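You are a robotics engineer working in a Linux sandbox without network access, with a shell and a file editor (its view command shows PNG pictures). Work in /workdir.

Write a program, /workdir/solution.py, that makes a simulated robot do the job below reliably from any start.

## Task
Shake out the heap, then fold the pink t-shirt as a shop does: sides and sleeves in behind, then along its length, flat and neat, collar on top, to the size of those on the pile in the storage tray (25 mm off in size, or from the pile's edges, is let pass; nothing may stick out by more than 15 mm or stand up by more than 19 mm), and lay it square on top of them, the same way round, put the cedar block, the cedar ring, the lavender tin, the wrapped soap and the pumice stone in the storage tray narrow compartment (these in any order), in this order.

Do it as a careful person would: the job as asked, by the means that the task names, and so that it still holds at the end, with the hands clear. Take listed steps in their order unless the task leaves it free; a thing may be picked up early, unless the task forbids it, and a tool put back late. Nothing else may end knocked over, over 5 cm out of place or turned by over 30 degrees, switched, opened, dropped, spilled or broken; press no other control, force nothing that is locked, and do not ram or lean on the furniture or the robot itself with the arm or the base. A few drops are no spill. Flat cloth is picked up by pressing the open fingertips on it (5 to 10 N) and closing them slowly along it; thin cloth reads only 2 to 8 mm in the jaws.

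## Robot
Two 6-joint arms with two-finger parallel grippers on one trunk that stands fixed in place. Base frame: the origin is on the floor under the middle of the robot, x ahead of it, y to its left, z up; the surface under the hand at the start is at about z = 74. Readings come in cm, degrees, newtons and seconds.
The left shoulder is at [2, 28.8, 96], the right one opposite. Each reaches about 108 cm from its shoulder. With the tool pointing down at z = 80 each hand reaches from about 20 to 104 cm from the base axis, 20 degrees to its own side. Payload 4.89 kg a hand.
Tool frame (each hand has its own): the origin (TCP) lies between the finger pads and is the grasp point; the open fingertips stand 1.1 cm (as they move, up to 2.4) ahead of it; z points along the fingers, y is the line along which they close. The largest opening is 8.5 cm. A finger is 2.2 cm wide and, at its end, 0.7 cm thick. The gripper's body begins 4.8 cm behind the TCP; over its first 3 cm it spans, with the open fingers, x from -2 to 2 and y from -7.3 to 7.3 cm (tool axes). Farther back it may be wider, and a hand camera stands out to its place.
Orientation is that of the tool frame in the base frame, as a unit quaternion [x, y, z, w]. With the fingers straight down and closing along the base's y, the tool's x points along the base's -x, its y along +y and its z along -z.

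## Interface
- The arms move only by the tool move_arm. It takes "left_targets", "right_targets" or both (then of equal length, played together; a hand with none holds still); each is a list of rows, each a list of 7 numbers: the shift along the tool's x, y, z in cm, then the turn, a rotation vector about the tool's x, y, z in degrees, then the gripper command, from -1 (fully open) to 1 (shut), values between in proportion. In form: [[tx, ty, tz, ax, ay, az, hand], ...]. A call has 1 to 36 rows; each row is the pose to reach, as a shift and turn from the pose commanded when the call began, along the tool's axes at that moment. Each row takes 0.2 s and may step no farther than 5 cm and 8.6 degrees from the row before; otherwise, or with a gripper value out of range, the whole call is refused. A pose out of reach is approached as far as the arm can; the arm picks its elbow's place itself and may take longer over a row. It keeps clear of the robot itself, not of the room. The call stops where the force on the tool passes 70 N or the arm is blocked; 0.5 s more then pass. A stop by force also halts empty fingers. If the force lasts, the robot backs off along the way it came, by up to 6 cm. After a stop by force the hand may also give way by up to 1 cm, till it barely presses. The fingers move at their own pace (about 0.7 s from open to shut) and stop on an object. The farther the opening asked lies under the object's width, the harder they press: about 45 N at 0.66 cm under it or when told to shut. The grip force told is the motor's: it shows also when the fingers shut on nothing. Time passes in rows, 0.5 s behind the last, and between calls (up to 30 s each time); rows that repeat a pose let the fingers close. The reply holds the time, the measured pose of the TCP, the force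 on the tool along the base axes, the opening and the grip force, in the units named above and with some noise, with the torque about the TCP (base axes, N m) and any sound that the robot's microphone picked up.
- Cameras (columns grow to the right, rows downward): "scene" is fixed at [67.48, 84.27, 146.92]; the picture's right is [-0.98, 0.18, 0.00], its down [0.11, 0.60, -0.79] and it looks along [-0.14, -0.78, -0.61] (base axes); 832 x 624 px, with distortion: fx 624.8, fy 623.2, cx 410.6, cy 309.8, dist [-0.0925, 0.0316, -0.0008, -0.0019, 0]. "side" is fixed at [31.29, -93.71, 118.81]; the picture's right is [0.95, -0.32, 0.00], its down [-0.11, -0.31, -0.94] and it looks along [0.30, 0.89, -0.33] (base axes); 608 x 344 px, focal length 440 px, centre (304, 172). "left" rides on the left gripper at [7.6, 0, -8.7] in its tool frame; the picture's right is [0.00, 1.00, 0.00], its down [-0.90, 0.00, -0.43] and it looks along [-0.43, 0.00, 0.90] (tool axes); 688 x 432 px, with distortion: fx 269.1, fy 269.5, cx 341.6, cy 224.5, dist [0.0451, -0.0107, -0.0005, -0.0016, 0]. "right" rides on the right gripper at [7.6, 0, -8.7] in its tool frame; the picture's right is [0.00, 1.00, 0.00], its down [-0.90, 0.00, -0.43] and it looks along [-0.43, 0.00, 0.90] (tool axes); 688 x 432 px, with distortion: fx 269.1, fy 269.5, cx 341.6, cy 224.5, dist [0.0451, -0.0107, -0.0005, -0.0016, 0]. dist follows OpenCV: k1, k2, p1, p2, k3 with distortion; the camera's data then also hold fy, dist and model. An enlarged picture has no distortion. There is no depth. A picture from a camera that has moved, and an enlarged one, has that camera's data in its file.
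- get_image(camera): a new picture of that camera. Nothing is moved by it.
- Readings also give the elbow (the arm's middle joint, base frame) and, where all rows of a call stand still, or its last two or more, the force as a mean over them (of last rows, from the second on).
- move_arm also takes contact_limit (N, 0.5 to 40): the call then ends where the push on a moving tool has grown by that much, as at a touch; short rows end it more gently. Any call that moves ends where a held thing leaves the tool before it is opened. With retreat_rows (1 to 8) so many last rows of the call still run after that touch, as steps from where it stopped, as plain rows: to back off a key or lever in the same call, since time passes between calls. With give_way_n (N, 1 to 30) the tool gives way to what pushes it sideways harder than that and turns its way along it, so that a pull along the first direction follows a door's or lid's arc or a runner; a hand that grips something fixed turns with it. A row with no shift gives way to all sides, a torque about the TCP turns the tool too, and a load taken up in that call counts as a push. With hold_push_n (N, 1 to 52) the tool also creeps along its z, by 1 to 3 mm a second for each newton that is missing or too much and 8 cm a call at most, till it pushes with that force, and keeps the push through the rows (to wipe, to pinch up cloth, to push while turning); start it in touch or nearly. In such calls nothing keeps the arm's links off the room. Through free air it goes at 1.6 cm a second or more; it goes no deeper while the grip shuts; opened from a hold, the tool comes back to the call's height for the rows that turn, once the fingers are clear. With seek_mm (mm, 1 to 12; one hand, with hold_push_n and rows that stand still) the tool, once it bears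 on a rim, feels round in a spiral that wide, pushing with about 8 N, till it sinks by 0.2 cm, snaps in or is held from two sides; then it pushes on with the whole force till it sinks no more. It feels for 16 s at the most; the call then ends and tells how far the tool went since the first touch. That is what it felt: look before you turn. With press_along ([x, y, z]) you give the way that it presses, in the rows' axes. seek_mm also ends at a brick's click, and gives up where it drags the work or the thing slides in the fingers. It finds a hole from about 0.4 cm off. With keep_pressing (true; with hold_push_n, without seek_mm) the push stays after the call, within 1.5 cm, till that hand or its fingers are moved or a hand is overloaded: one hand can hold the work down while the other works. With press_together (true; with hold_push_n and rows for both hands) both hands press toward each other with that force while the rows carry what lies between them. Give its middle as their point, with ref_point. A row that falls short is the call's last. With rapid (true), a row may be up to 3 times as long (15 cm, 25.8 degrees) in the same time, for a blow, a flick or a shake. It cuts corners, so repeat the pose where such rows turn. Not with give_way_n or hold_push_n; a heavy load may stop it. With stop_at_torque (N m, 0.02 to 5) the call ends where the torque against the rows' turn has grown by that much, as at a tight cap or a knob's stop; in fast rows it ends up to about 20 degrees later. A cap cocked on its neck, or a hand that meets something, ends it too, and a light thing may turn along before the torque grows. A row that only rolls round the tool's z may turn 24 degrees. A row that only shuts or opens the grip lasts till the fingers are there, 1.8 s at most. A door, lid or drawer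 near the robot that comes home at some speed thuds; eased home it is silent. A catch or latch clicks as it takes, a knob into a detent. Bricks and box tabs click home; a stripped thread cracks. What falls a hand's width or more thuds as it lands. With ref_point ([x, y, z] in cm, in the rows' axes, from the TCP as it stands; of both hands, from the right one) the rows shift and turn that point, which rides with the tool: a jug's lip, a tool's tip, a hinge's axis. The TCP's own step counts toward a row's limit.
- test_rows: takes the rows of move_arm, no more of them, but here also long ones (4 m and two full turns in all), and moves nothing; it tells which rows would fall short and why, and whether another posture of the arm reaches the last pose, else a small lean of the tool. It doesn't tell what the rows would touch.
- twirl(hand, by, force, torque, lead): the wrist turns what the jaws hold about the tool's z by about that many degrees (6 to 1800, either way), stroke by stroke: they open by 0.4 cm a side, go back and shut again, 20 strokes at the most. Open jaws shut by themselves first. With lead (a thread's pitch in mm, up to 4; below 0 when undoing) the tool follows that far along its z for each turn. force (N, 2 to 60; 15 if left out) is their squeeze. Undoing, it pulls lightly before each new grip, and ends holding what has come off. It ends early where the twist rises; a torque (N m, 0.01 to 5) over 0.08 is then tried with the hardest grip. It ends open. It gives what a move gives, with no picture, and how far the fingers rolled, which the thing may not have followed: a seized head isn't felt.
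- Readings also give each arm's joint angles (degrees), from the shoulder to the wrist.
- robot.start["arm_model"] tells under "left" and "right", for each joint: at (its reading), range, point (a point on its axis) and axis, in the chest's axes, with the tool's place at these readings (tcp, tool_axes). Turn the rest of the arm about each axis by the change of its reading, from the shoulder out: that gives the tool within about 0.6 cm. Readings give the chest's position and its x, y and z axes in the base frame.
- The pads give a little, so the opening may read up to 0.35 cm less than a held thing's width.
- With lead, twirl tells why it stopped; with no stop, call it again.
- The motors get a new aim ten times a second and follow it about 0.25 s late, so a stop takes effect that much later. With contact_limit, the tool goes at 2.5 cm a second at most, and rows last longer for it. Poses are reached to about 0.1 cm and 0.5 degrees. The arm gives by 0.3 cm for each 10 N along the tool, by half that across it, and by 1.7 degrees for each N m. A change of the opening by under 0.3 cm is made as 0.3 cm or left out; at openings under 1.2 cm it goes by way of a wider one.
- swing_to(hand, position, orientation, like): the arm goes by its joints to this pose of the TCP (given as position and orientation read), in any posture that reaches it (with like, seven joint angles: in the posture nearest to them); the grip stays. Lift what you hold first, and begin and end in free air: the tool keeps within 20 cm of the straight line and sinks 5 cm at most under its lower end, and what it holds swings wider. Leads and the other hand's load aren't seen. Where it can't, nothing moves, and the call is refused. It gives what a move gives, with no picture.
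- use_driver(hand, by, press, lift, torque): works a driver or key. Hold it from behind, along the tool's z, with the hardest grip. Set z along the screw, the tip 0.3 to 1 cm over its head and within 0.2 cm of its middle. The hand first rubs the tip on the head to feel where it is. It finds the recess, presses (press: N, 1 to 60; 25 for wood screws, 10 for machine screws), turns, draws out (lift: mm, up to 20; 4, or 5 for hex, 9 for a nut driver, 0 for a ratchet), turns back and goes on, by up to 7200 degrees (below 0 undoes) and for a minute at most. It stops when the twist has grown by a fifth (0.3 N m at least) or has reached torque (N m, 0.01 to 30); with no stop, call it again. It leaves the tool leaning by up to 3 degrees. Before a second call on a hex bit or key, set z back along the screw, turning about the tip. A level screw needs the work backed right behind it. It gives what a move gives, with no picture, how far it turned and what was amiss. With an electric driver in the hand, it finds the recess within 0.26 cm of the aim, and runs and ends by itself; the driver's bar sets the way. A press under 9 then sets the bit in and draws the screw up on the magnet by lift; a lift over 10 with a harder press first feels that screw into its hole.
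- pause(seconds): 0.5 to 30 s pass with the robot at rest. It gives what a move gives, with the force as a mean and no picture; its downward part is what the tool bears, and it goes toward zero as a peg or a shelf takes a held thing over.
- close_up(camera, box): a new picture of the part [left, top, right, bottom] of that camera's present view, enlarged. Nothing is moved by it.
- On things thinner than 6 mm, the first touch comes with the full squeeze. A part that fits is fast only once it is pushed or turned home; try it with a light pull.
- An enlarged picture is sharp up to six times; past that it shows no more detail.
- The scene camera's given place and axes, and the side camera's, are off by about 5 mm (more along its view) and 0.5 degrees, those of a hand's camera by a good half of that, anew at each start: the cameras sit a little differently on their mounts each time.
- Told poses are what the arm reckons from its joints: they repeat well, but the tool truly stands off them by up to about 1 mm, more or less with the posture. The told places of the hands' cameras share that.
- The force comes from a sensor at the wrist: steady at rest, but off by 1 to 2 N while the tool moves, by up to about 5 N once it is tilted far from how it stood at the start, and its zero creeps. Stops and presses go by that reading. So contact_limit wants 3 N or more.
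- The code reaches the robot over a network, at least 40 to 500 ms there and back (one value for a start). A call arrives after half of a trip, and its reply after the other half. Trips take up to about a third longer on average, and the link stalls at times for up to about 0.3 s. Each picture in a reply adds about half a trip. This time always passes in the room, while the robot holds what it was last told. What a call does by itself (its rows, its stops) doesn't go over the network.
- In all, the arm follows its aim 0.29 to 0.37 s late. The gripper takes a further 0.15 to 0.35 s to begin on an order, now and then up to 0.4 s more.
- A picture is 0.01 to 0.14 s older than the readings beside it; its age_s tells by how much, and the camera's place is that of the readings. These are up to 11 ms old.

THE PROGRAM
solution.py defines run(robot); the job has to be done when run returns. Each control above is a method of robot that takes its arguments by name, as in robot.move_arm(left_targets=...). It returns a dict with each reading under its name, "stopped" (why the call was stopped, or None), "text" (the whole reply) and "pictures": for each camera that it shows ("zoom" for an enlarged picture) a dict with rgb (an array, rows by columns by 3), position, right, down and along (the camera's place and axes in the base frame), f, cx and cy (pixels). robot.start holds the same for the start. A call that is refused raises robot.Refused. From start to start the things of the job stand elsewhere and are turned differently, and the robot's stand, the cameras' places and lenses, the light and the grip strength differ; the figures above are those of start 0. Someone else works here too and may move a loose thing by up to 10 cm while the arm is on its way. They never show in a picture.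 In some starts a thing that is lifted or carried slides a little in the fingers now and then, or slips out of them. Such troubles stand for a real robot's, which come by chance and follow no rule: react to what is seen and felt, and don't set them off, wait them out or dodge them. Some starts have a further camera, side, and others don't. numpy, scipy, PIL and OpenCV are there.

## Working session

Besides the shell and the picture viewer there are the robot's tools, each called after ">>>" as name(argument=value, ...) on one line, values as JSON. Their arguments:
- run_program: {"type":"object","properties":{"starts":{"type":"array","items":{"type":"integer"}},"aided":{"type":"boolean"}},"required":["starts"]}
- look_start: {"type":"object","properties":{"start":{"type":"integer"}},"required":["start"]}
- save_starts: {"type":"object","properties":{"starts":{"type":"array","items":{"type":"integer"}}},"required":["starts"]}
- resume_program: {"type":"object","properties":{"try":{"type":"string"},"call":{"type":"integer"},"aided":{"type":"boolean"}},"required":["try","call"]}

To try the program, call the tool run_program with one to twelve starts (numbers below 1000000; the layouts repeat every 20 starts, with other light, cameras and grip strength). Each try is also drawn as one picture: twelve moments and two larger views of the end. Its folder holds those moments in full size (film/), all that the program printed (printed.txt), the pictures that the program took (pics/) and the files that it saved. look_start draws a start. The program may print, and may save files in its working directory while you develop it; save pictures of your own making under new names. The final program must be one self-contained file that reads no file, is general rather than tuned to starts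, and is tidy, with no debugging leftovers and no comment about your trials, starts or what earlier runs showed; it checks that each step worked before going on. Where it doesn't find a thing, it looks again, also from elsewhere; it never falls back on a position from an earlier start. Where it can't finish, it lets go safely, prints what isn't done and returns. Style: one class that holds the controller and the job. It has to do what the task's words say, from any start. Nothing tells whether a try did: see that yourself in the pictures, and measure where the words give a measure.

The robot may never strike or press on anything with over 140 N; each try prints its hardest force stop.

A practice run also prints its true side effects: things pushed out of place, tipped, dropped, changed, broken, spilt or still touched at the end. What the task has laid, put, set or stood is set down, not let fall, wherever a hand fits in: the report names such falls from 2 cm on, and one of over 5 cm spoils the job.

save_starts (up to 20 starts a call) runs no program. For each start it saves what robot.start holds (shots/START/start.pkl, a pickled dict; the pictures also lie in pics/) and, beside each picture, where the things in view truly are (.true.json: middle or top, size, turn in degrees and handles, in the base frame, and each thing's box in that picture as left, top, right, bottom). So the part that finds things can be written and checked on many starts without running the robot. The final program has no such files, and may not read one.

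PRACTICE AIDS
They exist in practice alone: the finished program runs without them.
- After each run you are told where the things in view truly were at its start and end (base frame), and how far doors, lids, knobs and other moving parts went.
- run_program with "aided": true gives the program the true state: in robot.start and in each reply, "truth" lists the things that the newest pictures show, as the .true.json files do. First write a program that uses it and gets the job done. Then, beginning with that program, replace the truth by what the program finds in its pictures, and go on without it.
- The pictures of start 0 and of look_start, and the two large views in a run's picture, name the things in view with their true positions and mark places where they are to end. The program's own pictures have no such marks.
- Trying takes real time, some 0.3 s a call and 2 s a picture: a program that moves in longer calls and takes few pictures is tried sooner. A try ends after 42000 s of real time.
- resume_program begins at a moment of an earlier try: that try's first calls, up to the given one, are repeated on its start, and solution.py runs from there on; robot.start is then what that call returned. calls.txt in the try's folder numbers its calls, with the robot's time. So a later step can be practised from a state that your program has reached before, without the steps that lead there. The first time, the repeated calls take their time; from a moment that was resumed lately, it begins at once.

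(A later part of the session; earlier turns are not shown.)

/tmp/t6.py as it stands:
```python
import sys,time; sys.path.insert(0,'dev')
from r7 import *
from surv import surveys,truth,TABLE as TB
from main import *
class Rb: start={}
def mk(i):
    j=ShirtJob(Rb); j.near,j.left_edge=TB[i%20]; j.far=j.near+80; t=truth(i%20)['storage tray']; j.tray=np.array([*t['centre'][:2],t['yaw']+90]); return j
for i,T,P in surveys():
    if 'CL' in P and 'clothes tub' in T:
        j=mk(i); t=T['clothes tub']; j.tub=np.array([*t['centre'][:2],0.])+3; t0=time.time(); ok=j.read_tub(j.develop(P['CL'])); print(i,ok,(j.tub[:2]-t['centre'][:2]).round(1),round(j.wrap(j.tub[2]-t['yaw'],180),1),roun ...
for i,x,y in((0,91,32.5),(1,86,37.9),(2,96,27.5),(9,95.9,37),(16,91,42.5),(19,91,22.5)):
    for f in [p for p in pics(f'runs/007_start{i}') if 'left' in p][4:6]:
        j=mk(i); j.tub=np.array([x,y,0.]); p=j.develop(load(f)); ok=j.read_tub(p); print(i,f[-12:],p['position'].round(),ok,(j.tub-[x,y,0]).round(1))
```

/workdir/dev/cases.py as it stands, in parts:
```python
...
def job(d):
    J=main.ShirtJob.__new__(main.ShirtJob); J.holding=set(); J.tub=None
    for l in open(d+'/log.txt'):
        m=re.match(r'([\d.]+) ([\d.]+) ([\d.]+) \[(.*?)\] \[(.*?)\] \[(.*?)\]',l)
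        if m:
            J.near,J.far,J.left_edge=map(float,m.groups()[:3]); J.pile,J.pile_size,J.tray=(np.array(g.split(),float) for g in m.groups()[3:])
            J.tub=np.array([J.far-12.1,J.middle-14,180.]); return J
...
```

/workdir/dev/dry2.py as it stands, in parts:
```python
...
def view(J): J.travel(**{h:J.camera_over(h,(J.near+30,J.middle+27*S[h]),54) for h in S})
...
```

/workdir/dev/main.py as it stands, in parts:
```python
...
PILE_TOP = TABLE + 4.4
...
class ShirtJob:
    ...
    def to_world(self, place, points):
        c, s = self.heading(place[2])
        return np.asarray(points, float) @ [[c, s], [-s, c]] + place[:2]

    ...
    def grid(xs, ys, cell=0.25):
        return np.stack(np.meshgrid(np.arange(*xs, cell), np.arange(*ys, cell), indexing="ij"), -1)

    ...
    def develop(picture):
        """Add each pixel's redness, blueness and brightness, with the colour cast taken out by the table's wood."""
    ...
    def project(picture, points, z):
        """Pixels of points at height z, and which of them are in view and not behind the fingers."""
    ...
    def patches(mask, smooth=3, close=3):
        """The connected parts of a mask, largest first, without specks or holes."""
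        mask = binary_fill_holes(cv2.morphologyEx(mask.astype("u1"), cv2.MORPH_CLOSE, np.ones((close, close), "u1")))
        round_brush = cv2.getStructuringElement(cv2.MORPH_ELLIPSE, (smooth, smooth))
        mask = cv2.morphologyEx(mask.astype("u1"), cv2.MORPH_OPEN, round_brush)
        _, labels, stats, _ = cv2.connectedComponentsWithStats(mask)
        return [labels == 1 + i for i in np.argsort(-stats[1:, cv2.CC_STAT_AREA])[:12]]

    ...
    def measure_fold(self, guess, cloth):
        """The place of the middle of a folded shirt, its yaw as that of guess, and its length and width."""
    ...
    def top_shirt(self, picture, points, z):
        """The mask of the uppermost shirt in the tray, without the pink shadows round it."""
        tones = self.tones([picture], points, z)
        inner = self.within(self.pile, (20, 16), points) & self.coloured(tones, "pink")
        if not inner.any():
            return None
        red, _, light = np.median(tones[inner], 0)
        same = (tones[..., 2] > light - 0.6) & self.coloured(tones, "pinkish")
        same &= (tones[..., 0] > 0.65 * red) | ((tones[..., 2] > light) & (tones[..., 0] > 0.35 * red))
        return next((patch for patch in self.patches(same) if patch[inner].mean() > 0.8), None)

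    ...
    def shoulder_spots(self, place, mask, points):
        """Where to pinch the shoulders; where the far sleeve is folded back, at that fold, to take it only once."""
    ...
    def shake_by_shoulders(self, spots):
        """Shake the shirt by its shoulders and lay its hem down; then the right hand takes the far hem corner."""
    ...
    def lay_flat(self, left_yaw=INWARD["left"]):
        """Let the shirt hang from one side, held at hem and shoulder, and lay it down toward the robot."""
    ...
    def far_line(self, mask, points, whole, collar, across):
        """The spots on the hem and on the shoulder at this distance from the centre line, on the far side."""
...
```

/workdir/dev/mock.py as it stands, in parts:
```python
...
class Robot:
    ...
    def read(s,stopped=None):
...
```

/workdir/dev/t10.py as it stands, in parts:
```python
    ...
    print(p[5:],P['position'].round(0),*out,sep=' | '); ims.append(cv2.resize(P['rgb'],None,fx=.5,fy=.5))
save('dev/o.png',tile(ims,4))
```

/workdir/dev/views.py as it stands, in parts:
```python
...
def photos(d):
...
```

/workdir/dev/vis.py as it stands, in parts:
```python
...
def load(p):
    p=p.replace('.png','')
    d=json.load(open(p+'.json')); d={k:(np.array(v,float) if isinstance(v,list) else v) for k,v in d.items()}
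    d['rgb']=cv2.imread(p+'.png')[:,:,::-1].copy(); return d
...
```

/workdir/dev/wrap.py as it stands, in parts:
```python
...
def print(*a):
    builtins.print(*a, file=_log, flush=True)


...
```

```bash
cd /workdir; cat dev/wrap.py dev/x8.py; cat dev/dry2.py
```

```text
# ======================================================================= development only
import time, json, traceback, builtins
_log = open("log.txt", "w")
_T0 = time.time()


def print(*a):
    builtins.print(*a, file=_log, flush=True)


def fmt(v):
        if "rgb" in v:
            return "pic"
        return "{" + " ".join(f"{k}:{fmt(x)}" for k, x in v.items() if k not in ("rgb", "tones")) [:300] + "}"
    if isinstance(v, (list, tuple)):
        return "(" + " ".join(map(fmt, v)) + ")"
    if isinstance(v, np.ndarray):
        return "[" + " ".join(f"{x:.1f}" for x in v.ravel()) + "]" if v.size < 10 and v.dtype.kind in 'fi' else f"<{v.shape}>"
    if isinstance(v, (float, np.floating)):
        return f"{v:.3f}" if abs(v) < 1 else f"{v:.1f}"
    return str(v)


STARTS = np.array([[54.5, 13.38, 108.55], [61.09, 15.64, 110.04], [55.78, 5.69, 103.56], [57.25, 19.49, 106.69], [62.82, 15.59, 102.21], [54.45, 13.5, 106.48], [52.14, 20.66, 108.48], [55.82, 4.96, 106.48], [55.04, 10.57, 108.28], [55.0, 11.04, 104.44], [53.74, 16.17, 108.2], [55.04, 10.64, 108.45], [55.9, 4.27, 102.39], [55.35, 8.63, 102.94], [54.61, 12.3, 102.64], [56.49, 21.81, 109.39], [63.46, 25.85, 111.45], [55.75, 5.6, 106.07], [59.71, 21.68, 111.01], [56.08, 0.16, 107.53]])


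class Dev(ShirtJob):
    def __init__(self, robot):
        super().__init__(robot)
        self.layout = int(np.linalg.norm(STARTS - robot.start["left_position"], axis=1).argmin())
        self.mock = robot.start.get("mock")
        self.calls = 0
        self.T = None

    def send(self, tracks, options):
        out = super().send(tracks, options)
        self.calls += 1
        L = self.readings
        print(f"   {time.time()-_T0:.0f}s c{L['clock']:.1f} #{self.robot.n if self.mock else self.calls} n{len(next(iter(tracks.values())))} {fmt(options) if options else ''} {(out or '')[:70]}",
              *[f"| {h[0]} {fmt(self.now(h))} e{np.linalg.norm(self.now(h)[:3]-tracks[h][-1][:3]):.1f} F{fmt(np.array(L[h+'_wrist_force']))} w{L[h+'_gripper_width']} g{L[h+'_grip_force']:.0f}" for h in tracks],
              [l for l in L.get("text", "").split("\n") if "ound" in l] or "")
        self.note(L)
        return out

    def note(self, L):
        for t in L.get("truth") or []:
            if t["name"] == "pink t-shirt" and t != self.T:
                self.T = t
                print("        T", fmt([np.array(p) for p in t["own_corners"] + [t["neck"]]]), {k: v for k, v in t.items() if k not in ("own_corners", "neck", "name", "box", "corners")})

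    def photo(self, hand):
        L = self.robot.get_image(camera=hand)
        self.calls += 1
        self.note(L)
        self.things = {t["name"]: t for t in L.get("truth") or []}
        print(f"   photo #{self.calls} {hand}")
        return dict(self.develop(L["pictures"][hand]), shut=hand in self.holding)

    def zoom(self, hand, place, size, z):
        picture = self.photo(hand)
        u, v, _ = self.project(picture, self.to_world(place, self.corners(size)), z)
        box = [int(max(u.min(), 0)), int(max(v.min(), 0)), int(min(u.max(), 687)), int(min(v.max(), 431))]
        self.robot.close_up(camera=hand, box=box)
        self.calls += 1

    def snap(self, *cams):
        for c in cams:
            if not self.mock:
                try:
                    self.note(self.robot.get_image(camera=c))
                    self.calls += 1
                    if c in SIDE:
                        print(f"   photo #{self.calls} snap")
                except Exception:
                    pass

    def mock_flat(self, s=-1):
        c = self.robot.c
        c.x = np.c_[max(self.near + 5, 26) + 21 + s * -c.uv[:, 0], self.middle + s * (c.uv[:, 1] - 33), 74.3 + 0 * c.uv[:, 0]]
        c.v[:] = 0

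    def check(self, name):
        pass


def traced(name):
    inner = getattr(Dev, name)
    static = isinstance(ShirtJob.__dict__.get(name), staticmethod)

    def outer(self, *a, **k):
        if name != "fit_part":
            print(f"> {name}", fmt(a), fmt(k) if k else "")
        self.check(name)
        out = inner(*a, **k) if static else inner(self, *a, **k)
        if out is not None:
            print(f"< {name}", fmt(out), fmt(self.tub) if name == "read_tub" else "")
        if name.startswith("match_"):
            print("   area", a[0].sum() / 16)
        return out
    setattr(Dev, name, outer)


for _n in """survey find_tray find_tub read_tub move_tub view_cloth pinch release let_go grab_heap heap_top take_lowest stretch lay_diagonal lay_flat
 match_diagonal match_spread neckband far_line grab_tip shake_by_shoulders pinch_line pinch_tip fold_first_side fold_second_side smooth_cuff fit_part end_of
 measure_folded fold_hem measure_fold lay_on_pile draw_taut smooth_shoulders view_pile judge_pile neaten take_back locate_things carry_thing free_slot""".split():
    if hasattr(Dev, _n):
        traced(_n)


def run(robot):
    job = Job(robot)
    try:
        job.run()
    except Exception as e:
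        print(traceback.format_exc())
        builtins.print("EXC", repr(e)[:150])
    builtins.print(f"clock {job.readings['clock']:.0f} real {time.time()-_T0:.0f}")



class Enough(Exception):
    pass


class Job(Dev):
    filming = False
    flips = 0
    looks = 0
    lifted = None

    def check(self, name):
        if not self.mock and name in ("take_lowest", "lay_flat") and time.time() - _T0 > (7000 if name == "take_lowest" else 9500):
            raise Enough(name)

    # ---- mock hooks
    def grab_heap(self, *a):
        hand = super().grab_heap(*a)
        if self.mock:
            self.robot.c.pin[hand] = tuple(v[:1] for v in self.robot.c.pin[hand])
        return hand

    def lay_diagonal(self):
        super().lay_diagonal()
        if self.mock:
            self.mock_flat(1)

    def lay_flat(self, *a, **k):
        super().lay_flat(*a, **k)
        if self.mock:
            self.mock_flat(1)

    def face_up(self, *a):
        self.flips += 1
        out = super().face_up(*a)
        return self.flips > 1 if self.mock else out

    def judge_pile(self, *a):
        return (1.0, 1.0, 1.0) if self.mock else super().judge_pile(*a)

    def spot_thing(self, name, picture, centre, reach):
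        if self.mock:
            t = self.robot.T[name]
            return 0.9 * (np.abs(np.array(t["centre"][:2]) - centre[:2]).max() < reach), np.array([*t["centre"][:2], t["yaw"] if t["size"][0] > t["size"][1] + .5 else t["yaw"] + 90 if t["size"][1] > t["size"][0] + .5 else 0.0]), BOARD_TOP
        out = super().spot_thing(name, picture, centre, reach)
        t = self.things.get(name)
        if out[0] > 0.35 or reach < 20:
            print("   spot", name, reach, fmt(out), "true", t and (t["centre"], t.get("yaw")))
        return out

    def carry_thing(self, name, *a):
        if self.mock:
            self.lifted = name
        super().carry_thing(name, *a)
        if self.mock:
            self.robot.T[name].update(centre=self.now("right")[:3].tolist(), yaw=self.tray[2] + (0 if self.robot.T[name]["size"][0] >= self.robot.T[name]["size"][1] else 90))
            self.lifted = None

    def send(self, tracks, options):
        out = super().send(tracks, options)
        if self.mock and self.lifted and self.opening["right"] < THINGS[self.lifted][1]:
            self.readings = dict(self.readings, right_grip_force=19, right_gripper_width=self.opening["right"] + 0.45)
        return out

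    # ---- filming and trials
    def move(self, *legs, **k):
        out = super().move(*legs, **k)
        if self.holding and self.filming:
            self.snap("scene")
        return out

    def view_cloth(self):
        out = super().view_cloth()
        self.snap("scene")
        return out

    def measure_folded(self, guess, length):
        mask, points, _ = self.view_cloth()
        place, size = self.measure_fold(guess, points[mask])
        _, edges = self.long_edges(place, points[mask])
        print("   widths", np.round(edges[1] - edges[-1], 1)[::2])
        if abs(size[0] - length) > 6 and not self.mock:
            raise RuntimeError("length")
        return place, size, mask, points

    def view_pile(self):
        out = super().view_pile()
        if not self.mock:
            self.zoom("right", self.pile, (46, 38), PILE_TOP + 2)
            self.snap("scene", "side")
        return out

    def look(self, collar, half, back=True):
        try:
            out = self.judge_pile(*self.view_pile())
        except (RuntimeError, ValueError) as e:
            print("   judge:", e)
            out = (0, 0, 0)
        if back:
            self.travel(**self.abreast(collar, 16, half, PILE_TOP + 20))
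        return out

    def neaten(self, collar, half):
        self.filming = False
        kind = self.layout % 2
        print("   variant", kind)
        self.look(collar, half)
        self.draw_taut(collar, 2.1, (0.8, 1.15)[kind])
        self.look(collar, half)
        self.smooth_shoulders(collar, half)
        short, askew, hump = self.look(collar, half)
        if short > 1.8:
            self.draw_taut(collar, min(short - 0.4, 2.0), (0.6, 0.8)[kind])
        self.smooth_shoulders(collar, half - (0, 2)[kind], (2.3, 1.8, 1.3))
        self.look(collar, half, False)
        return True

    def take_back(self):
        if not self.mock and time.time() - _T0 > 9000:
            raise Enough("take_back")
        super().take_back()

    def do_shirt(self):
        print(self.near, self.far, self.left_edge, fmt(self.pile), fmt(self.pile_size), fmt(self.tray))
        self.filming = True
        try:
            super().do_shirt()
        except Enough as e:
            builtins.print("capped", e)
            self.filming = False
            self.let_go()
        self.filming = False

    def return_tub(self):
        if "the t-shirt" not in self.undone and (self.mock or time.time() - _T0 < 11500) and self.flips:
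            self.snap("scene")
            self.unravel = lambda hand: self.let_go()
            self.check = lambda name: None
            self.filming = True
            Dev.take_back(self)
            self.undone.append("the t-shirt")
        super().return_tub()
"""kinematic dry run of the shake-out and side folds for all layouts with nominal geometry"""
import sys; sys.path.insert(0,'/workdir/dev')
src=open('/workdir/dev/dry.py').read().split('\nfor i in map')[0]; exec(src)
S=main.SIDE
class D2(Dry):
    def __init__(s,i):
        super().__init__(i); s.tub=np.array([s.far-12.1,s.middle-14,180.]); s.t=0; s.leans={}; s.xmin=99
    def send(s,tracks,options):
        super().send(tracks,options); s.t+=.5+.2*len(next(iter(tracks.values())))
        n=s.out[-1][0]
        for h in tracks:
            s.xmin=min(s.xmin,tracks[h][:,0].min())
            if h in s.holding: s.leans[n]=max(s.leans.get(n,0),np.linalg.norm(tracks[h][:,4:6],axis=1).max().round())
    def stretch(s,most): return 73. if most>10 else 59.
    def cloth_in(s,*a):
        n=[f.name for f in traceback.extract_stack()][-2]
        if n=='take_lowest':
            h=[h for h in S if h in s.holding][0]; o=main.OTHER[h]; way=s.heading(s.P[o][3]); d=s.D if s.P[h][2]>100 else 33
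            s.tips.append((s.P[h][:2]-d*way-[s.near,s.tray_edge]).round().astype(int).tolist())
            return s.shape(np.array([*(s.P[h][:2]-d*way),s.P[o][3]]),[(0,0),(8,-8),(40,-8),(40,8),(8,8)])
        return s.shape(np.array([s.near+26.,s.tray_edge+10,25.]),[(-23,4),(23,4),(23,40),(-23,40)])
def view(J): J.travel(**{h:J.camera_over(h,(J.near+30,J.middle+27*S[h]),54) for h in S})
for i in map(int,sys.argv[1:]) if len(sys.argv)>1 else range(20):
    J=D2(i); J.tips=[]; full=J.shape(np.array([J.near,J.middle,0.]),[(-5,-45),(70,-45),(70,45),(-5,45)])
    for first,D in (('right',40),('left',30)):
        J.D=D; view(J); J.travel(**{first:J.pose(first,(J.near+25,J.middle-10),84),main.OTHER[first]:J.rest(main.OTHER[first])}); J.holding={first}
        J.take_lowest(J.take_lowest(J.take_lowest(first,True))); J.lay_diagonal()
    t0=J.t
    for nape,yaw in (((18,18),132),((24,19),141),((27,25),119),((26,-24),-126),((29,-28),-123),((22,-22),-135)):
        view(J); p=np.array([max(J.near+52,72)-48+nape[0],J.middle+nape[1],yaw],float); p[:2]=J.to_world(p,(-65.1,0))
        J.shake_by_shoulders(p,*full); J.lay_flat(0.)
    view(J); y=J.apart(0,0,0)['left'][1]; p=np.array([max(J.near+5,26)+18,y-30.5,90.])
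    J.pinch_line(*J.far_line(*full,p,0,20.5)); J.lay_flat(); view(J); J.fold_first_side(*J.far_line(*full,p,0,14.3))
    print(i,TT[i],'t %.0f'%(t0/2),'xmin %.0f'%J.xmin,J.tips,{k[:9]:int(v) for k,v in J.leans.items() if v>45})
    seen=set()
    for n,(g,w),bad,_ in J.out:
        if (g<4 or bad) and (n,bad[:4],g<4) not in seen: print('     ',n,'%.1f'%g,w,bad); seen.add((n,bad[:4],g<4))
```

```bash
cd /workdir; cat dev/t11.py; cat dev/cases.py; ls runs; time python3 dev/t11.py 2>&1 | tail -70
```

```text
from cases import *
from main import *
def pic(J,p): return dict(J.develop({a:b for a,b in load(p).items() if not isinstance(b,str)}),shut=False)
for d in sorted(glob.glob('runs/009_*')+glob.glob('runs/01[45]_*')):
    J=job(d); p=[x for x in photos(d) if x[0]=='find_tray'][0][1]; P=pic(J,p)
    points = J.grid(J.pile[0] + np.array([-36, 36]), J.pile[1] + np.array([-32, 40]), 0.2)
    top=J.top_shirt(P,points,PILE_TOP-1); al=J.to_local(J.pile,points[top])[:,0]
    print(d[5:],round(np.sum(al>al.max()-2)/np.sum(al<al.min()+2),2),J.pile_size,end=' | ')
"""all view_cloth pairs of given runs as (name, job, pictures, truth)"""
import sys,re,glob,pickle; sys.path.insert(0,'/workdir/dev')
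from views import *
import main
def job(d):
    J=main.ShirtJob.__new__(main.ShirtJob); J.holding=set(); J.tub=None
    for l in open(d+'/log.txt'):
        m=re.match(r'([\d.]+) ([\d.]+) ([\d.]+) \[(.*?)\] \[(.*?)\] \[(.*?)\]',l)
        if m:
            J.near,J.far,J.left_edge=map(float,m.groups()[:3]); J.pile,J.pile_size,J.tray=(np.array(g.split(),float) for g in m.groups()[3:])
            J.tub=np.array([J.far-12.1,J.middle-14,180.]); return J
def cases(dirs):
    for d in dirs:
        J=job(d) or job('runs/009_'+d.split('_')[-1]); P=photos(d)
        for k in range(len(P)-1):
            if P[k][0]=='view_cloth' and 'left' in P[k][1] and P[k+1][0]=='view_cloth':
                pics={h:dict(J.develop({a:b for a,b in load(P[k+i][1]).items() if not isinstance(b,str)}),shut=False) for i,h in enumerate(('left','right'))}
                yield d.split('/')[-1].replace('_start','s')[1:]+P[k][3],J,pics,P[k+1][2]
def shirt_view(J,pic,place,l=(44,72),w=(-30,30),res=.15):
    G=J.grid(l,w,res)[::-1,::-1]; u,v,_=J.project(pic,J.to_world(place,G),74.4)
    return cv2.remap(pic['rgb'],u,v,cv2.INTER_LINEAR)
002_start0
003_start11
003_start13
003_start14
003_start15
003_start17
003_start18
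003_start19
003_start2
003_start3
003_start4
003_start6
003_start7
004_start0
004_start10
004_start15
004_start3
004_start7
004_start8
005_start0
005_start1
005_start12
005_start19
005_start2
005_start5
006_start16
006_start27
006_start33
006_start4
006_start48
006_start9
007_start0
007_start1
007_start16
007_start19
007_start2
007_start9
008_start0
008_start1
008_start15
008_start2
008_start7
008_start9
009_start0
009_start1
009_start15
009_start2
009_start7
009_start9
010_start7
011_start7
012_start7
013_start7
014_start21
014_start22
014_start29
014_start35
014_start36
014_start39
015_start41
015_start42
015_start49
015_start55
015_start56
015_start59
009_start0 0.38 [36.3 27.8] | 009_start1 0.37 [36.  27.3] | 009_start15 0.34 [35.8 27.1] | 009_start2 0.36 [36.  27.4] | 009_start7 0.4 [35.7 27.2] | 009_start9 0.34 [36.2 27.7] | 014_start21 0.36 [36.1 27.5] | 014_start22 0.29 [38.2 30.3] | 014_start29 0.35 [35.7 27.2] | 014_start35 0.37 [36.4 27.9] | 014_start36 0.37 [35.8 27.3] | 014_start39 0.5 [36.3 27.4] | 015_start41 0.33 [36.5 27.8] | 015_start42 0.45 [36.2 27.9] | 015_start49 0.39 [36.4 27.8] | 015_start55 0.4 [35.9 27.5] | 015_start56 0.42 [35.8 27.5] | 015_start59 0.46 [36.3 27.8] | 
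real	0m1.610s
user	0m1.620s
sys	0m0.158s
```

```bash
cd /workdir; cat > dev/t12.py <<'EOF'
from cases import *
from main import *
def pic(J,p): return dict(J.develop({a:b for a,b in load(p).items() if not isinstance(b,str)}),shut=False)
ims=[]
for d in sorted(glob.glob('runs/01[45]_*')):
    J=job(d); p=[x for x in photos(d) if x[0]=='find_tray'][0][1]; P=pic(J,p)
    points = J.grid(J.pile[0] + np.array([-24, 24]), J.pile[1] + np.array([-20, 22]), 0.2)
    top=J.top_shirt(P,points,PILE_TOP-1); 
    pl,sz=J.measure_fold(J.pile,points[top])
    u,v,_=J.project(P,points,PILE_TOP-1); im=cv2.remap(P['rgb'],u,v,cv2.INTER_LINEAR).copy()
    cs,_=cv2.findContours(top.astype('u1'),cv2.RETR_EXTERNAL,cv2.CHAIN_APPROX_NONE); cv2.drawContours(im,cs,-1,(0,0,255),1)
    cv2.putText(im,d[9:]+' %.1f %.1f'%tuple(sz),(2,12),0,.4,(0,0,0),1); ims.append(im)
    print(d,sz.round(1),pl.round(1))
ims=[cv2.resize(i[:240,:210],None,fx=1.3,fy=1.3) for i in ims]
cv2.imwrite('dev/o.png',np.vstack([np.hstack(ims[:6]),np.hstack(ims[6:12])])[...,::-1])
EOF
python3 dev/t12.py
```

```text
runs/014_start21 [36.2 27.6] [ 43.5 -37.4  -5.4]
runs/014_start22 [37.7 28.7] [ 52.6 -50.9  -2.4]
runs/014_start29 [35.8 27.2] [ 53.  -39.1   2.1]
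runs/014_start35 [36.4 27.9] [ 51.6 -35.5   3.1]
runs/014_start36 [35.8 27.3] [ 47.6 -35.4   3. ]
runs/014_start39 [36.4 27.4] [ 46.1 -51.9   2.5]
runs/015_start41 [36.5 27.8] [ 43.1 -37.8  -5.8]
runs/015_start42 [36.1 27.9] [ 52.8 -51.3   1.6]
runs/015_start49 [36.4 27.8] [ 52.5 -39.1   2.5]
runs/015_start55 [35.9 27.4] [ 51.7 -35.4   2.3]
runs/015_start56 [35.8 27.5] [ 47.7 -35.8   3.4]
runs/015_start59 [36.2 27.9] [ 46.7 -52.1   2.6]
```

View /workdir/dev/o.png

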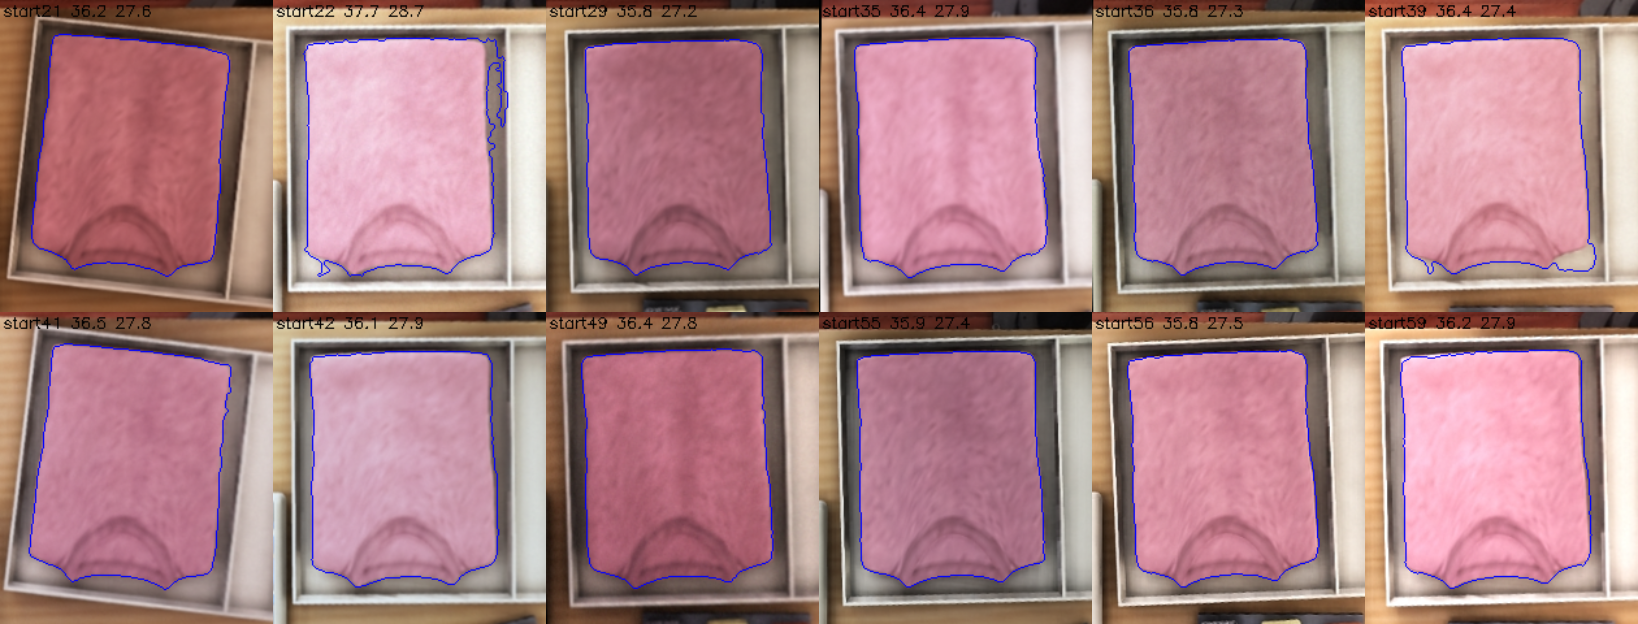

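```bash
cd /workdir; python3 - <<'EOF'
import sys; sys.path.insert(0,'dev')
s=open('dev/main.py').read()
s=s.replace("""        return next((patch for patch in self.patches(same) if patch[inner].mean() > 0.8), None)""",
"""        same = cv2.morphologyEx(same.astype("u1"), cv2.MORPH_OPEN, cv2.getStructuringElement(cv2.MORPH_ELLIPSE, (7, 7)))
        return next((patch for patch in self.patches(same) if patch[inner].mean() > 0.8), None)""")
open('dev/main.py','w').write(s)
EOF
python3 dev/t12.py; python3 dev/t11.py; awk 'length>120' dev/main.py
```

```text
runs/014_start21 [36.2 27.6] [ 43.4 -37.4  -5.4]
runs/014_start22 [36.4 28.5] [ 52.5 -51.2   1.1]
runs/014_start29 [35.8 27.2] [ 53.  -39.1   2.1]
runs/014_start35 [36.4 27.9] [ 51.6 -35.5   3.1]
runs/014_start36 [35.8 27.1] [ 47.6 -35.4   3.1]
runs/014_start39 [35.9 27.3] [ 45.9 -51.9   2.5]
runs/015_start41 [36.5 27.8] [ 43.1 -37.8  -5.8]
runs/015_start42 [36.1 27.9] [ 52.8 -51.3   1.6]
runs/015_start49 [36.4 27.8] [ 52.5 -39.1   2.5]
runs/015_start55 [35.9 27.4] [ 51.7 -35.4   2.3]
runs/015_start56 [35.8 27.5] [ 47.7 -35.8   3.4]
runs/015_start59 [36.2 27.9] [ 46.7 -52.1   2.5]
009_start0 0.37 [36.3 27.8] | 009_start1 0.38 [36.  27.3] | 009_start15 0.34 [35.8 27.1] | 009_start2 0.36 [36.  27.4] | 009_start7 0.41 [35.7 27.2] | 009_start9 0.34 [36.2 27.7] | 014_start21 0.36 [36.1 27.5] | 014_start22 0.46 [38.2 30.3] | 014_start29 0.35 [35.7 27.2] | 014_start35 0.37 [36.4 27.9] | 014_start36 0.38 [35.8 27.3] | 014_start39 0.43 [36.3 27.4] | 015_start41 0.33 [36.5 27.8] | 015_start42 0.45 [36.2 27.9] | 015_start49 0.39 [36.4 27.8] | 015_start55 0.4 [35.9 27.5] | 015_start56 0.42 [35.8 27.5] | 015_start59 0.46 [36.3 27.8] | 
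```

View /workdir/dev/o.png

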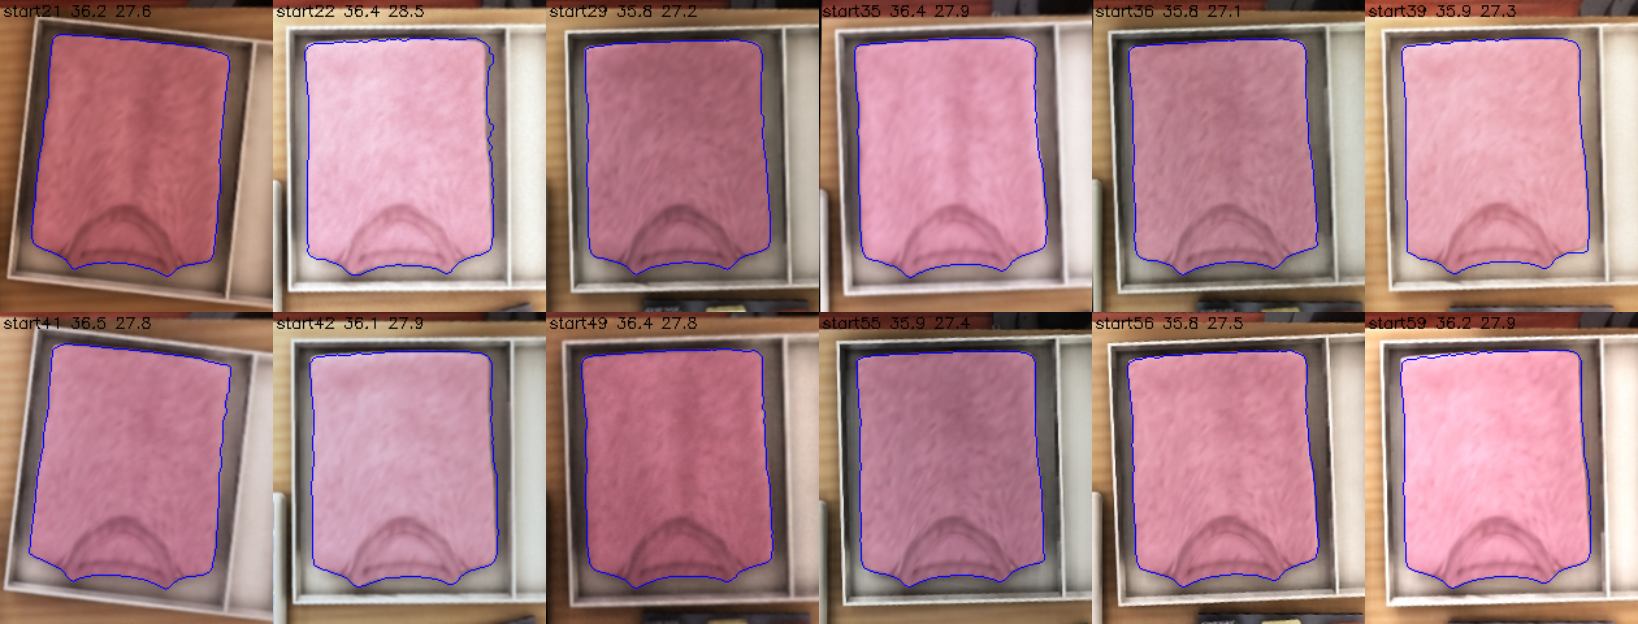

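```bash
cd /workdir; for t in 0.5 0.42; do sed -i "s/tones\[..., 2\] > light - [0-9.]*)/tones[..., 2] > light - $t)/" dev/main.py; python3 dev/t12.py | cut -c10- | tr '\n' ';'; echo; done; sed -i "s/tones\[..., 2\] > light - [0-9.]*)/tones[..., 2] > light - 0.5)/" dev/main.py
python3 - <<'EOF'
s=open('/workdir/dev/dry2.py').read()
s=s.replace("p[:2]=J.to_world(p,(-65.1,0))\n        J.shake_by_shoulders(p,*full); J.lay_flat(0.)",
"p[:2]=J.to_world(p,(-66.4,0))\n        J.shake_by_shoulders(J.shoulder_spots(p,*full)); J.lay_flat(0.)\n        for apex in ((58,-22),(52,-25),(60,-19)):\n            view(J); sp=J.shoulder_spots(p,*full); sp['left']=J.to_world(p,apex); J.shake_by_shoulders(sp); J.lay_flat(0.)")
s=s.replace("J.far_line(*full,p,0,20.5)","[J.to_world(p,q) for q in ((2.6,-20.5),(60.3,-20.5))]").replace("J.far_line(*full,p,0,14.3)","[J.to_world(p,q) for q in ((2.6,-14.3),(62.3,-14.3))]")
s=s.replace("return 73. if most>10 else 59.","return 73. if most>15.5 else 59.")
open('/workdir/dev/dry2.py','w').write(s)
EOF
timeout 550 python3 dev/dry2.py 1 3 7 15 19 2>&1 | cut -c1-260
```

```text
start21 [36.1 27.6] [ 43.5 -37.4  -5.3];start22 [36.3 28.4] [ 52.5 -51.2   1.2];start29 [35.8 27.2] [ 53.  -39.1   2.1];start35 [36.2 27.9] [ 51.6 -35.5   3.1];start36 [35.7 27.1] [ 47.6 -35.4   3.1];start39 [35.8 27.4] [ 45.9 -51.9   2.5];start41 [36.4 27.8] [ 43.1 -37.8  -5.8];start42 [36.1 27.7] [ 52.8 -51.4   1.4];start49 [36.2 27.8] [ 52.6 -39.1   2.5];start55 [35.9 27.4] [ 51.7 -35.4   2.2];start56 [35.7 27.5] [ 47.8 -35.8   3.2];start59 [36.2 27.9] [ 46.7 -52.2   2.2];
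start21 [36.1 27.6] [ 43.5 -37.4  -5.3];start22 [36.3 28.1] [ 52.5 -51.3   1.5];start29 [35.7 27.2] [ 53.  -39.1   2.1];start35 [36.2 27.8] [ 51.6 -35.4   3.1];start36 [35.7 27.2] [ 47.6 -35.4   3.1];start39 [35.8 27.4] [ 45.9 -51.9   2.5];start41 [36.2 27.7] [ 43.  -37.8  -5.8];start42 [36.  27.6] [ 52.8 -51.4   1.4];start49 [35.9 27.7] [ 52.4 -39.    2.7];start55 [35.9 27.4] [ 51.7 -35.4   2.2];start56 [35.7 27.5] [ 47.8 -35.8   3.1];start59 [36.  27.7] [ 46.6 -52.3   2.3];
1 (18, 60) t 59 xmin 18 [[26, 21], [26, 32], [29, 18], [26, 28], [35, 10], [26, 42]] {'take_lowe': 51, 'lay_flat': 46}
      shake_by_shoulders 2.3 l[ 55  39 111  25   0   0] r[ 20  23 111  25   0   0] 
      pinch 3.8 l[70 49 85 18  8  3] r[32 29 85 38 -9 -7] 
3 (28, 60) t 59 xmin 27 [[21, 25], [22, 32], [24, 22], [22, 28], [31, 14], [22, 42]] {'take_lowe': 52, 'shake_by_': 51, 'lay_flat': 56}
      shake_by_shoulders 3.9 l[ 67  36 111  25   0   0] r[ 28  18 111  25   0   0] 
      pinch 1.1 l[88 48 85  5  8  1] r[47 37 85 25  0  0] 
7 (23, 45) t 59 xmin 22 [[21, 28], [22, 32], [23, 25], [22, 28], [30, 17], [22, 42]] {'take_lowe': 49, 'shake_by_': 57}
      shake_by_shoulders 13.2 l[73 32 91 18  8  2] r[36 12 91 38 -9 -7] rightreach+0.2
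15 (28, 65) t 59 xmin 27 [[22, 21], [22, 32], [25, 18], [22, 28], [32, 11], [22, 42]] {'take_lowe': 52, 'shake_by_': 50, 'lay_flat': 60}
      shake_by_shoulders 3.2 l[ 65  40 111  25   0   0] r[ 30  23 111  25   0   0] 
      pinch 1.9 l[82 57 85 13  8  2] r[47 41 85 33  9  6] 
19 (23, 45) t 59 xmin 22 [[21, 27], [22, 32], [24, 24], [22, 28], [30, 16], [22, 42]] {'take_lowe': 48, 'shake_by_': 56}
```

```bash
cd /workdir; sed -i "s/tones\[..., 2\] > light - [0-9.]*)/tones[..., 2] > light - 0.45)/" dev/main.py; cat dev/t6.py; cat dev/dry.py | head -60; python3 dev/t6.py 2>&1 | tail -50
```

```text
from cases import *
import time
from main import *
ims=[]
for name,J,pics,T in cases(sys.argv[1:] or sorted(glob.glob('runs/009_*')+glob.glob('runs/014_*')+glob.glob('runs/015_*'))):
    mask,points=J.cloth_in(pics.values())
    if mask is None or mask.sum()/16<1400 or T is None: continue
    ms=[]; f=J.fit_part
    def fp(*a):
        o=f(*a); ms.append(round(float(o[1]),2)); return o
    J.fit_part=fp; t=time.time()
    whole,collar=J.match_spread(mask,points); d=J.match_diagonal(mask,points); del J.fit_part
    s=''; spots=[]
    if collar is not None:
        spots=J.far_line(mask,points,whole,collar,20.5); s+='%s span %.1f nape err %s'%('FLAT' if whole is not None else 'rough',np.linalg.norm(spots[0]-spots[1]),(J.to_world(collar,NAPE)-T[4][:2]).round(1))
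        s+=' neck '+str([np.round(J.neckband(pics['left'],p,74.4,(-1.6,1.7),(-1.6,1.7)),3).tolist() for p in (whole,collar) if p is not None])
    if d is not None: s+=' DIAG'; spots=list(spots)+list(J.shoulder_spots(d,mask,points).values())
    print(name.ljust(10),mask.sum()//16,ms,s,'%.1fs'%(time.time()-t))
    if not s: continue
    x=(J.near-4,J.near+66);y=(J.middle-42,J.middle+44);res=.3
    A,B=pics['left'],pics['right']; ia,ib=ortho(A,74.4,x,y,res),ortho(B,74.4,x,y,res); c=ia.shape[1]//2; im=ib.copy(); im[:,:c]=ia[:,:c]
    for s in spots: cv2.circle(im,(int((y[1]-s[1])/res),int((x[1]-s[0])/res)),4,(0,0,0),-1)
    ims.append(label(im,name))
save('dev/o.png',tile(ims[-30:],6))
"""kinematic dry run of fold_hem, lay_on_pile for all layouts with nominal geometry"""
import sys; sys.path.insert(0,'/workdir/dev')
import numpy as np, cv2, main, traceback
from kin import ik,gap
from truth import truth
from mock import TABLE as TT
from scipy.spatial.transform import Rotation as Rot
class Dry(main.ShirtJob):
    def __init__(s,i):
        s.P={}; s.opening={'left':8.5,'right':8.5}; s.holding=set(); s.near,s.left_edge=TT[i]; s.far=s.near+80
        T=truth(i); t=T['storage tray']; p=T['folded pink t-shirt77']
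        s.tray=np.array([*t['centre'][:2],s.wrap(t['yaw'],90)]); s.pile=np.array([*p['centre'][:2],s.wrap(p['yaw'],90)]); s.pile_size=np.array([35.8,27.2]); s.tub=None
        s.P={h:s.camera_over(h,(s.near+30,s.middle+27*main.SIDE[h]),54) for h in main.SIDE}; s.readings={'stopped':None}; s.out=[]
    def now(s,h): return s.P[h].copy()
    def width(s,h): return max(1.0,s.opening[h])
    def photo(s,h): return None
    def cloth_in(s,*a): return None,None
    def send(s,tracks,options):
        name=[f.name for f in traceback.extract_stack() if f.name not in('send','move','travel','follow')][-1]
        worst=(99,''); bad=''; lean=0
        for k in range(len(next(iter(tracks.values())))):
            for h in tracks: s.P[h]=tracks[h][k,:6]; s.opening[h]=tracks[h][k,6]
            S={}
            for h,p in s.P.items():
                R=s.axes(p); q,S[h],b=ik(h,p[:3]-2.5*R[:,2],R); bad=bad or (b and h+b); lean=max(lean,abs(np.degrees(np.arcsin(R[2,0 if 0 else 0]))))
            if all(v is not None for v in S.values()):
                g=gap(S['left'],S['right'])
                if g<worst[0]: worst=(g,f"l{s.P['left'].round().astype(int)} r{s.P['right'].round().astype(int)}")
        s.out.append((name,worst,bad,lean))
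    def shape(s,place,poly):
        pts=s.grid((s.near-8,s.far),(s.tray_edge-14,s.left_edge+8)); m=np.zeros(pts.shape[:2],'u1')
        W=(s.to_world(place,poly)-pts[0,0])/.25; cv2.fillPoly(m,[W[:,::-1].round().astype('i4')],1); return m>0,pts
def poly(L,W):
    half=[(-L/2,W/2),(L/2-3.2,W/2),(L/2-1.6,9.3),(L/2,7.5),(L/2-1.3,4),(L/2-1.6,0)]
    return np.array(half+[(a,-b) for a,b in half[-2::-1]])
for i in map(int,sys.argv[1:]) if len(sys.argv)>1 else range(20):
    J=Dry(i); strip=np.array([J.near+22.0,J.middle+1.5,90.]); size=np.array([69.5,28.6])
    J.P['right']=J.pose('right',(strip[0]+6,strip[1]-32),92); J.P['left']=J.pose('left',(strip[0]-4,strip[1]+18),92)
    J.smooth_cuff(strip[:2]+[-6,17],strip[:2]+[1,5]); J.travel(**{h:J.camera_over(h,(J.near+30,J.middle+27*main.SIDE[h]),54) for h in main.SIDE})
    J.fold_hem(strip,size,*J.shape(strip,poly(*size)))
    tip=J.P['left'][1]+8.2
    J.travel(**{h:J.camera_over(h,(J.near+30,J.middle+27*main.SIDE[h]),54) for h in main.SIDE}); J.travel(right=J.camera_over('right',J.pile[:2]+[0,2],56,back=9.5))
    b=np.array([strip[0],tip-18.4,90.]); size=np.array([36.8,29.2])
    c,h=J.lay_on_pile(b,size,*J.shape(b,poly(*size))); J.read_pile=lambda p:None; J.draw_taut(c,2.1); J.smooth_shoulders(c,h); J.view_pile(); J.travel(**J.abreast(c,16,h,main.PILE_TOP+20)); J.smooth_shoulders(c,h-2); J.view_pile(); J.travel(left=J.rest('left'))
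    print(i,TT[i],'pile',J.pile.round(),'tip %.0f crease-tray %.1f'%(tip,tip-36.5-J.tray_edge),'side lean %.0f'%max(o[3] for o in J.out if o[0] in('lay_on_pile','smooth_shoulders')))
    for n,(g,w),bad,_ in J.out:
        if g<4 or bad: print('     ',n,'%.1f'%g,w,bad)
09s0#76    2330 [1.96, 0.57, 1.43, 1.26]  0.1s
09s2#44    2025 [2.31, 0.37, 1.2, 0.49, 0.1]  DIAG 0.2s
09s2#54    3122 [1.24, 0.39, 1.51, 1.27]  0.1s
09s2#64    3186 [2.08, 0.41, 1.57, 1.36]  0.1s
09s2#74    3265 [1.93, 0.4, 1.69, 1.32]  0.1s
09s2#84    3045 [1.87, 0.39, 1.59, 1.3]  0.1s
09s2#94    3336 [1.96, 0.27, 1.47, 1.04] rough span 40.5 nape err [ 6.2 67.2] neck [[0.013, -1.2, 0.8]] 0.2s
09s2#104   2982 [1.61, 0.38, 1.64, 1.35]  0.1s
09s2#115   3168 [1.65, 0.42, 1.66, 1.38]  0.1s
09s7#44    1825 [2.28, 0.4, 1.04, 0.76]  0.1s
09s7#54    2964 [1.47, 0.45, 1.5, 1.43]  0.1s
09s7#65    2963 [1.45, 0.34, 1.5, 1.42]  0.1s
09s7#76    2962 [1.45, 0.32, 1.48, 1.44]  0.1s
14s21#65   1780 [2.33, 0.55, 0.44, 1.2, 0.12]  DIAG 0.1s
14s21#78   1646 [1.89, 0.11, 1.42, 1.39]  0.1s
14s21#86   1645 [1.89, 0.12, 1.41, 1.39]  0.1s
14s21#118  1863 [2.49, 0.52, 0.48, 1.44, 0.12]  DIAG 0.1s
14s21#131  2907 [0.77, 0.11, 1.56, 1.42] FLAT span 55.5 nape err [0.5 0. ] neck [[0.007, -0.8, -0.0], [0.009, -0.8, -0.8]] 0.2s
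14s21#145  3010 [0.56, 0.29, 1.4, 1.42] FLAT span 56.5 nape err [ 0.6 -0.1] neck [[0.077, -0.0, 1.2], [0.074, 0.8, 0.4]] 0.2s
14s22#97   1738 [2.45, 0.43, 1.4, 0.37, 0.17]  DIAG 0.1s
14s22#120  1843 [2.32, 0.5, 1.63, 0.97]  0.1s
14s29#65   1933 [2.17, 0.45, 1.43, 1.22]  0.1s
14s29#97   1845 [2.13, 0.56, 1.33, 1.31]  0.1s
14s29#129  1813 [2.4, 0.3, 1.07, 0.54, 0.21]  DIAG 0.1s
14s35#65   1901 [2.23, 0.69, 1.11, 1.26]  0.1s
14s35#73   1901 [1.8, 0.69, 1.1, 1.24]  0.1s
14s35#105  1914 [2.21, 0.63, 1.02, 1.26]  0.1s
14s35#113  1913 [2.21, 0.62, 1.02, 1.26]  0.1s
14s35#145  2010 [2.3, 0.32, 0.37, 1.43, 0.12]  DIAG 0.2s
14s35#158  2693 [1.15, 0.08, 1.35, 1.61] rough span 45.9 nape err [0.5 0.5] neck [[0.011, 0.4, -0.8]] 0.2s
14s36#65   1742 [2.26, 0.46, 0.35, 1.46, 0.16]  DIAG 0.2s
14s36#103  2037 [2.37, 0.42, 0.31, 1.41, 0.15]  DIAG 0.2s
14s36#116  2387 [1.29, 0.12, 1.11, 1.5] rough span 34.0 nape err [0.4 0.2] neck [[0.01, 1.6, 0.8]] 0.2s
15s41#75   1908 [2.47, 0.33, 1.01, 1.34]  0.1s
15s42#75   1982 [2.37, 0.41, 0.34, 1.43, 0.22]  DIAG 0.1s
15s42#102  2865 [0.38, 0.24, 1.33, 1.38] FLAT span 58.6 nape err [-0.5  0.3] neck [[0.008, 1.2, -1.6], [0.01, 1.2, 1.6]] 0.3s
15s42#116  3151 [0.33, 0.24, 1.31, 1.54] FLAT span 58.3 nape err [-0.2  0.5] neck [[0.089, 0.8, -0.0], [0.087, 0.8, -1.2]] 0.2s
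15s42#128  2761 [0.55, 0.16, 1.35, 1.3] FLAT span 58.3 nape err [-0.6  0.4] neck [[0.01, 0.8, -1.6], [0.006, 1.6, 0.4]] 0.2s
15s42#138  1936 [1.31, 0.15, 1.34, 1.29]  0.1s
15s49#75   1908 [2.38, 0.39, 0.41, 1.45, 0.12]  DIAG 0.1s
15s49#102  2809 [0.68, 0.19, 1.25, 1.35] FLAT span 57.6 nape err [ 0.2 -0.1] neck [[0.01, 1.2, 1.6], [0.01, 1.2, 0.8]] 0.2s
15s49#116  3034 [0.62, 0.21, 1.34, 1.5] FLAT span 57.5 nape err [-0.1 -0.1] neck [[0.065, -0.0, 0.4], [0.063, 0.4, -1.6]] 0.2s
15s55#75   1940 [2.34, 0.32, 0.23, 1.47, 0.08]  DIAG 0.1s
15s55#102  2557 [1.66, 0.24, 1.22, 1.33] rough span 56.5 nape err [ 0.7 -0.2] neck [[0.047, 0.4, -1.6]] 0.2s
15s56#75   2004 [2.28, 0.35, 0.37, 1.43, 0.12]  DIAG 0.1s
15s56#102  2908 [0.75, 0.25, 1.37, 1.35] FLAT span 58.8 nape err [0.8 0.4] neck [[0.089, -0.0, 1.6], [0.094, -0.4, -1.2]] 0.2s
15s56#114  2795 [0.48, 0.12, 1.35, 1.33] FLAT span 58.0 nape err [-0.4  0.4] neck [[0.016, -1.6, 1.2], [0.008, -1.2, -0.8]] 0.2s
15s56#124  1925 [1.36, 0.17, 1.33, 1.29]  0.1s
15s59#75   1683 [2.39, 0.62, 0.28, 1.26, 0.14]  DIAG 0.1s
15s59#102  2042 [1.42, 0.42, 1.6, 1.23]  0.1s
```

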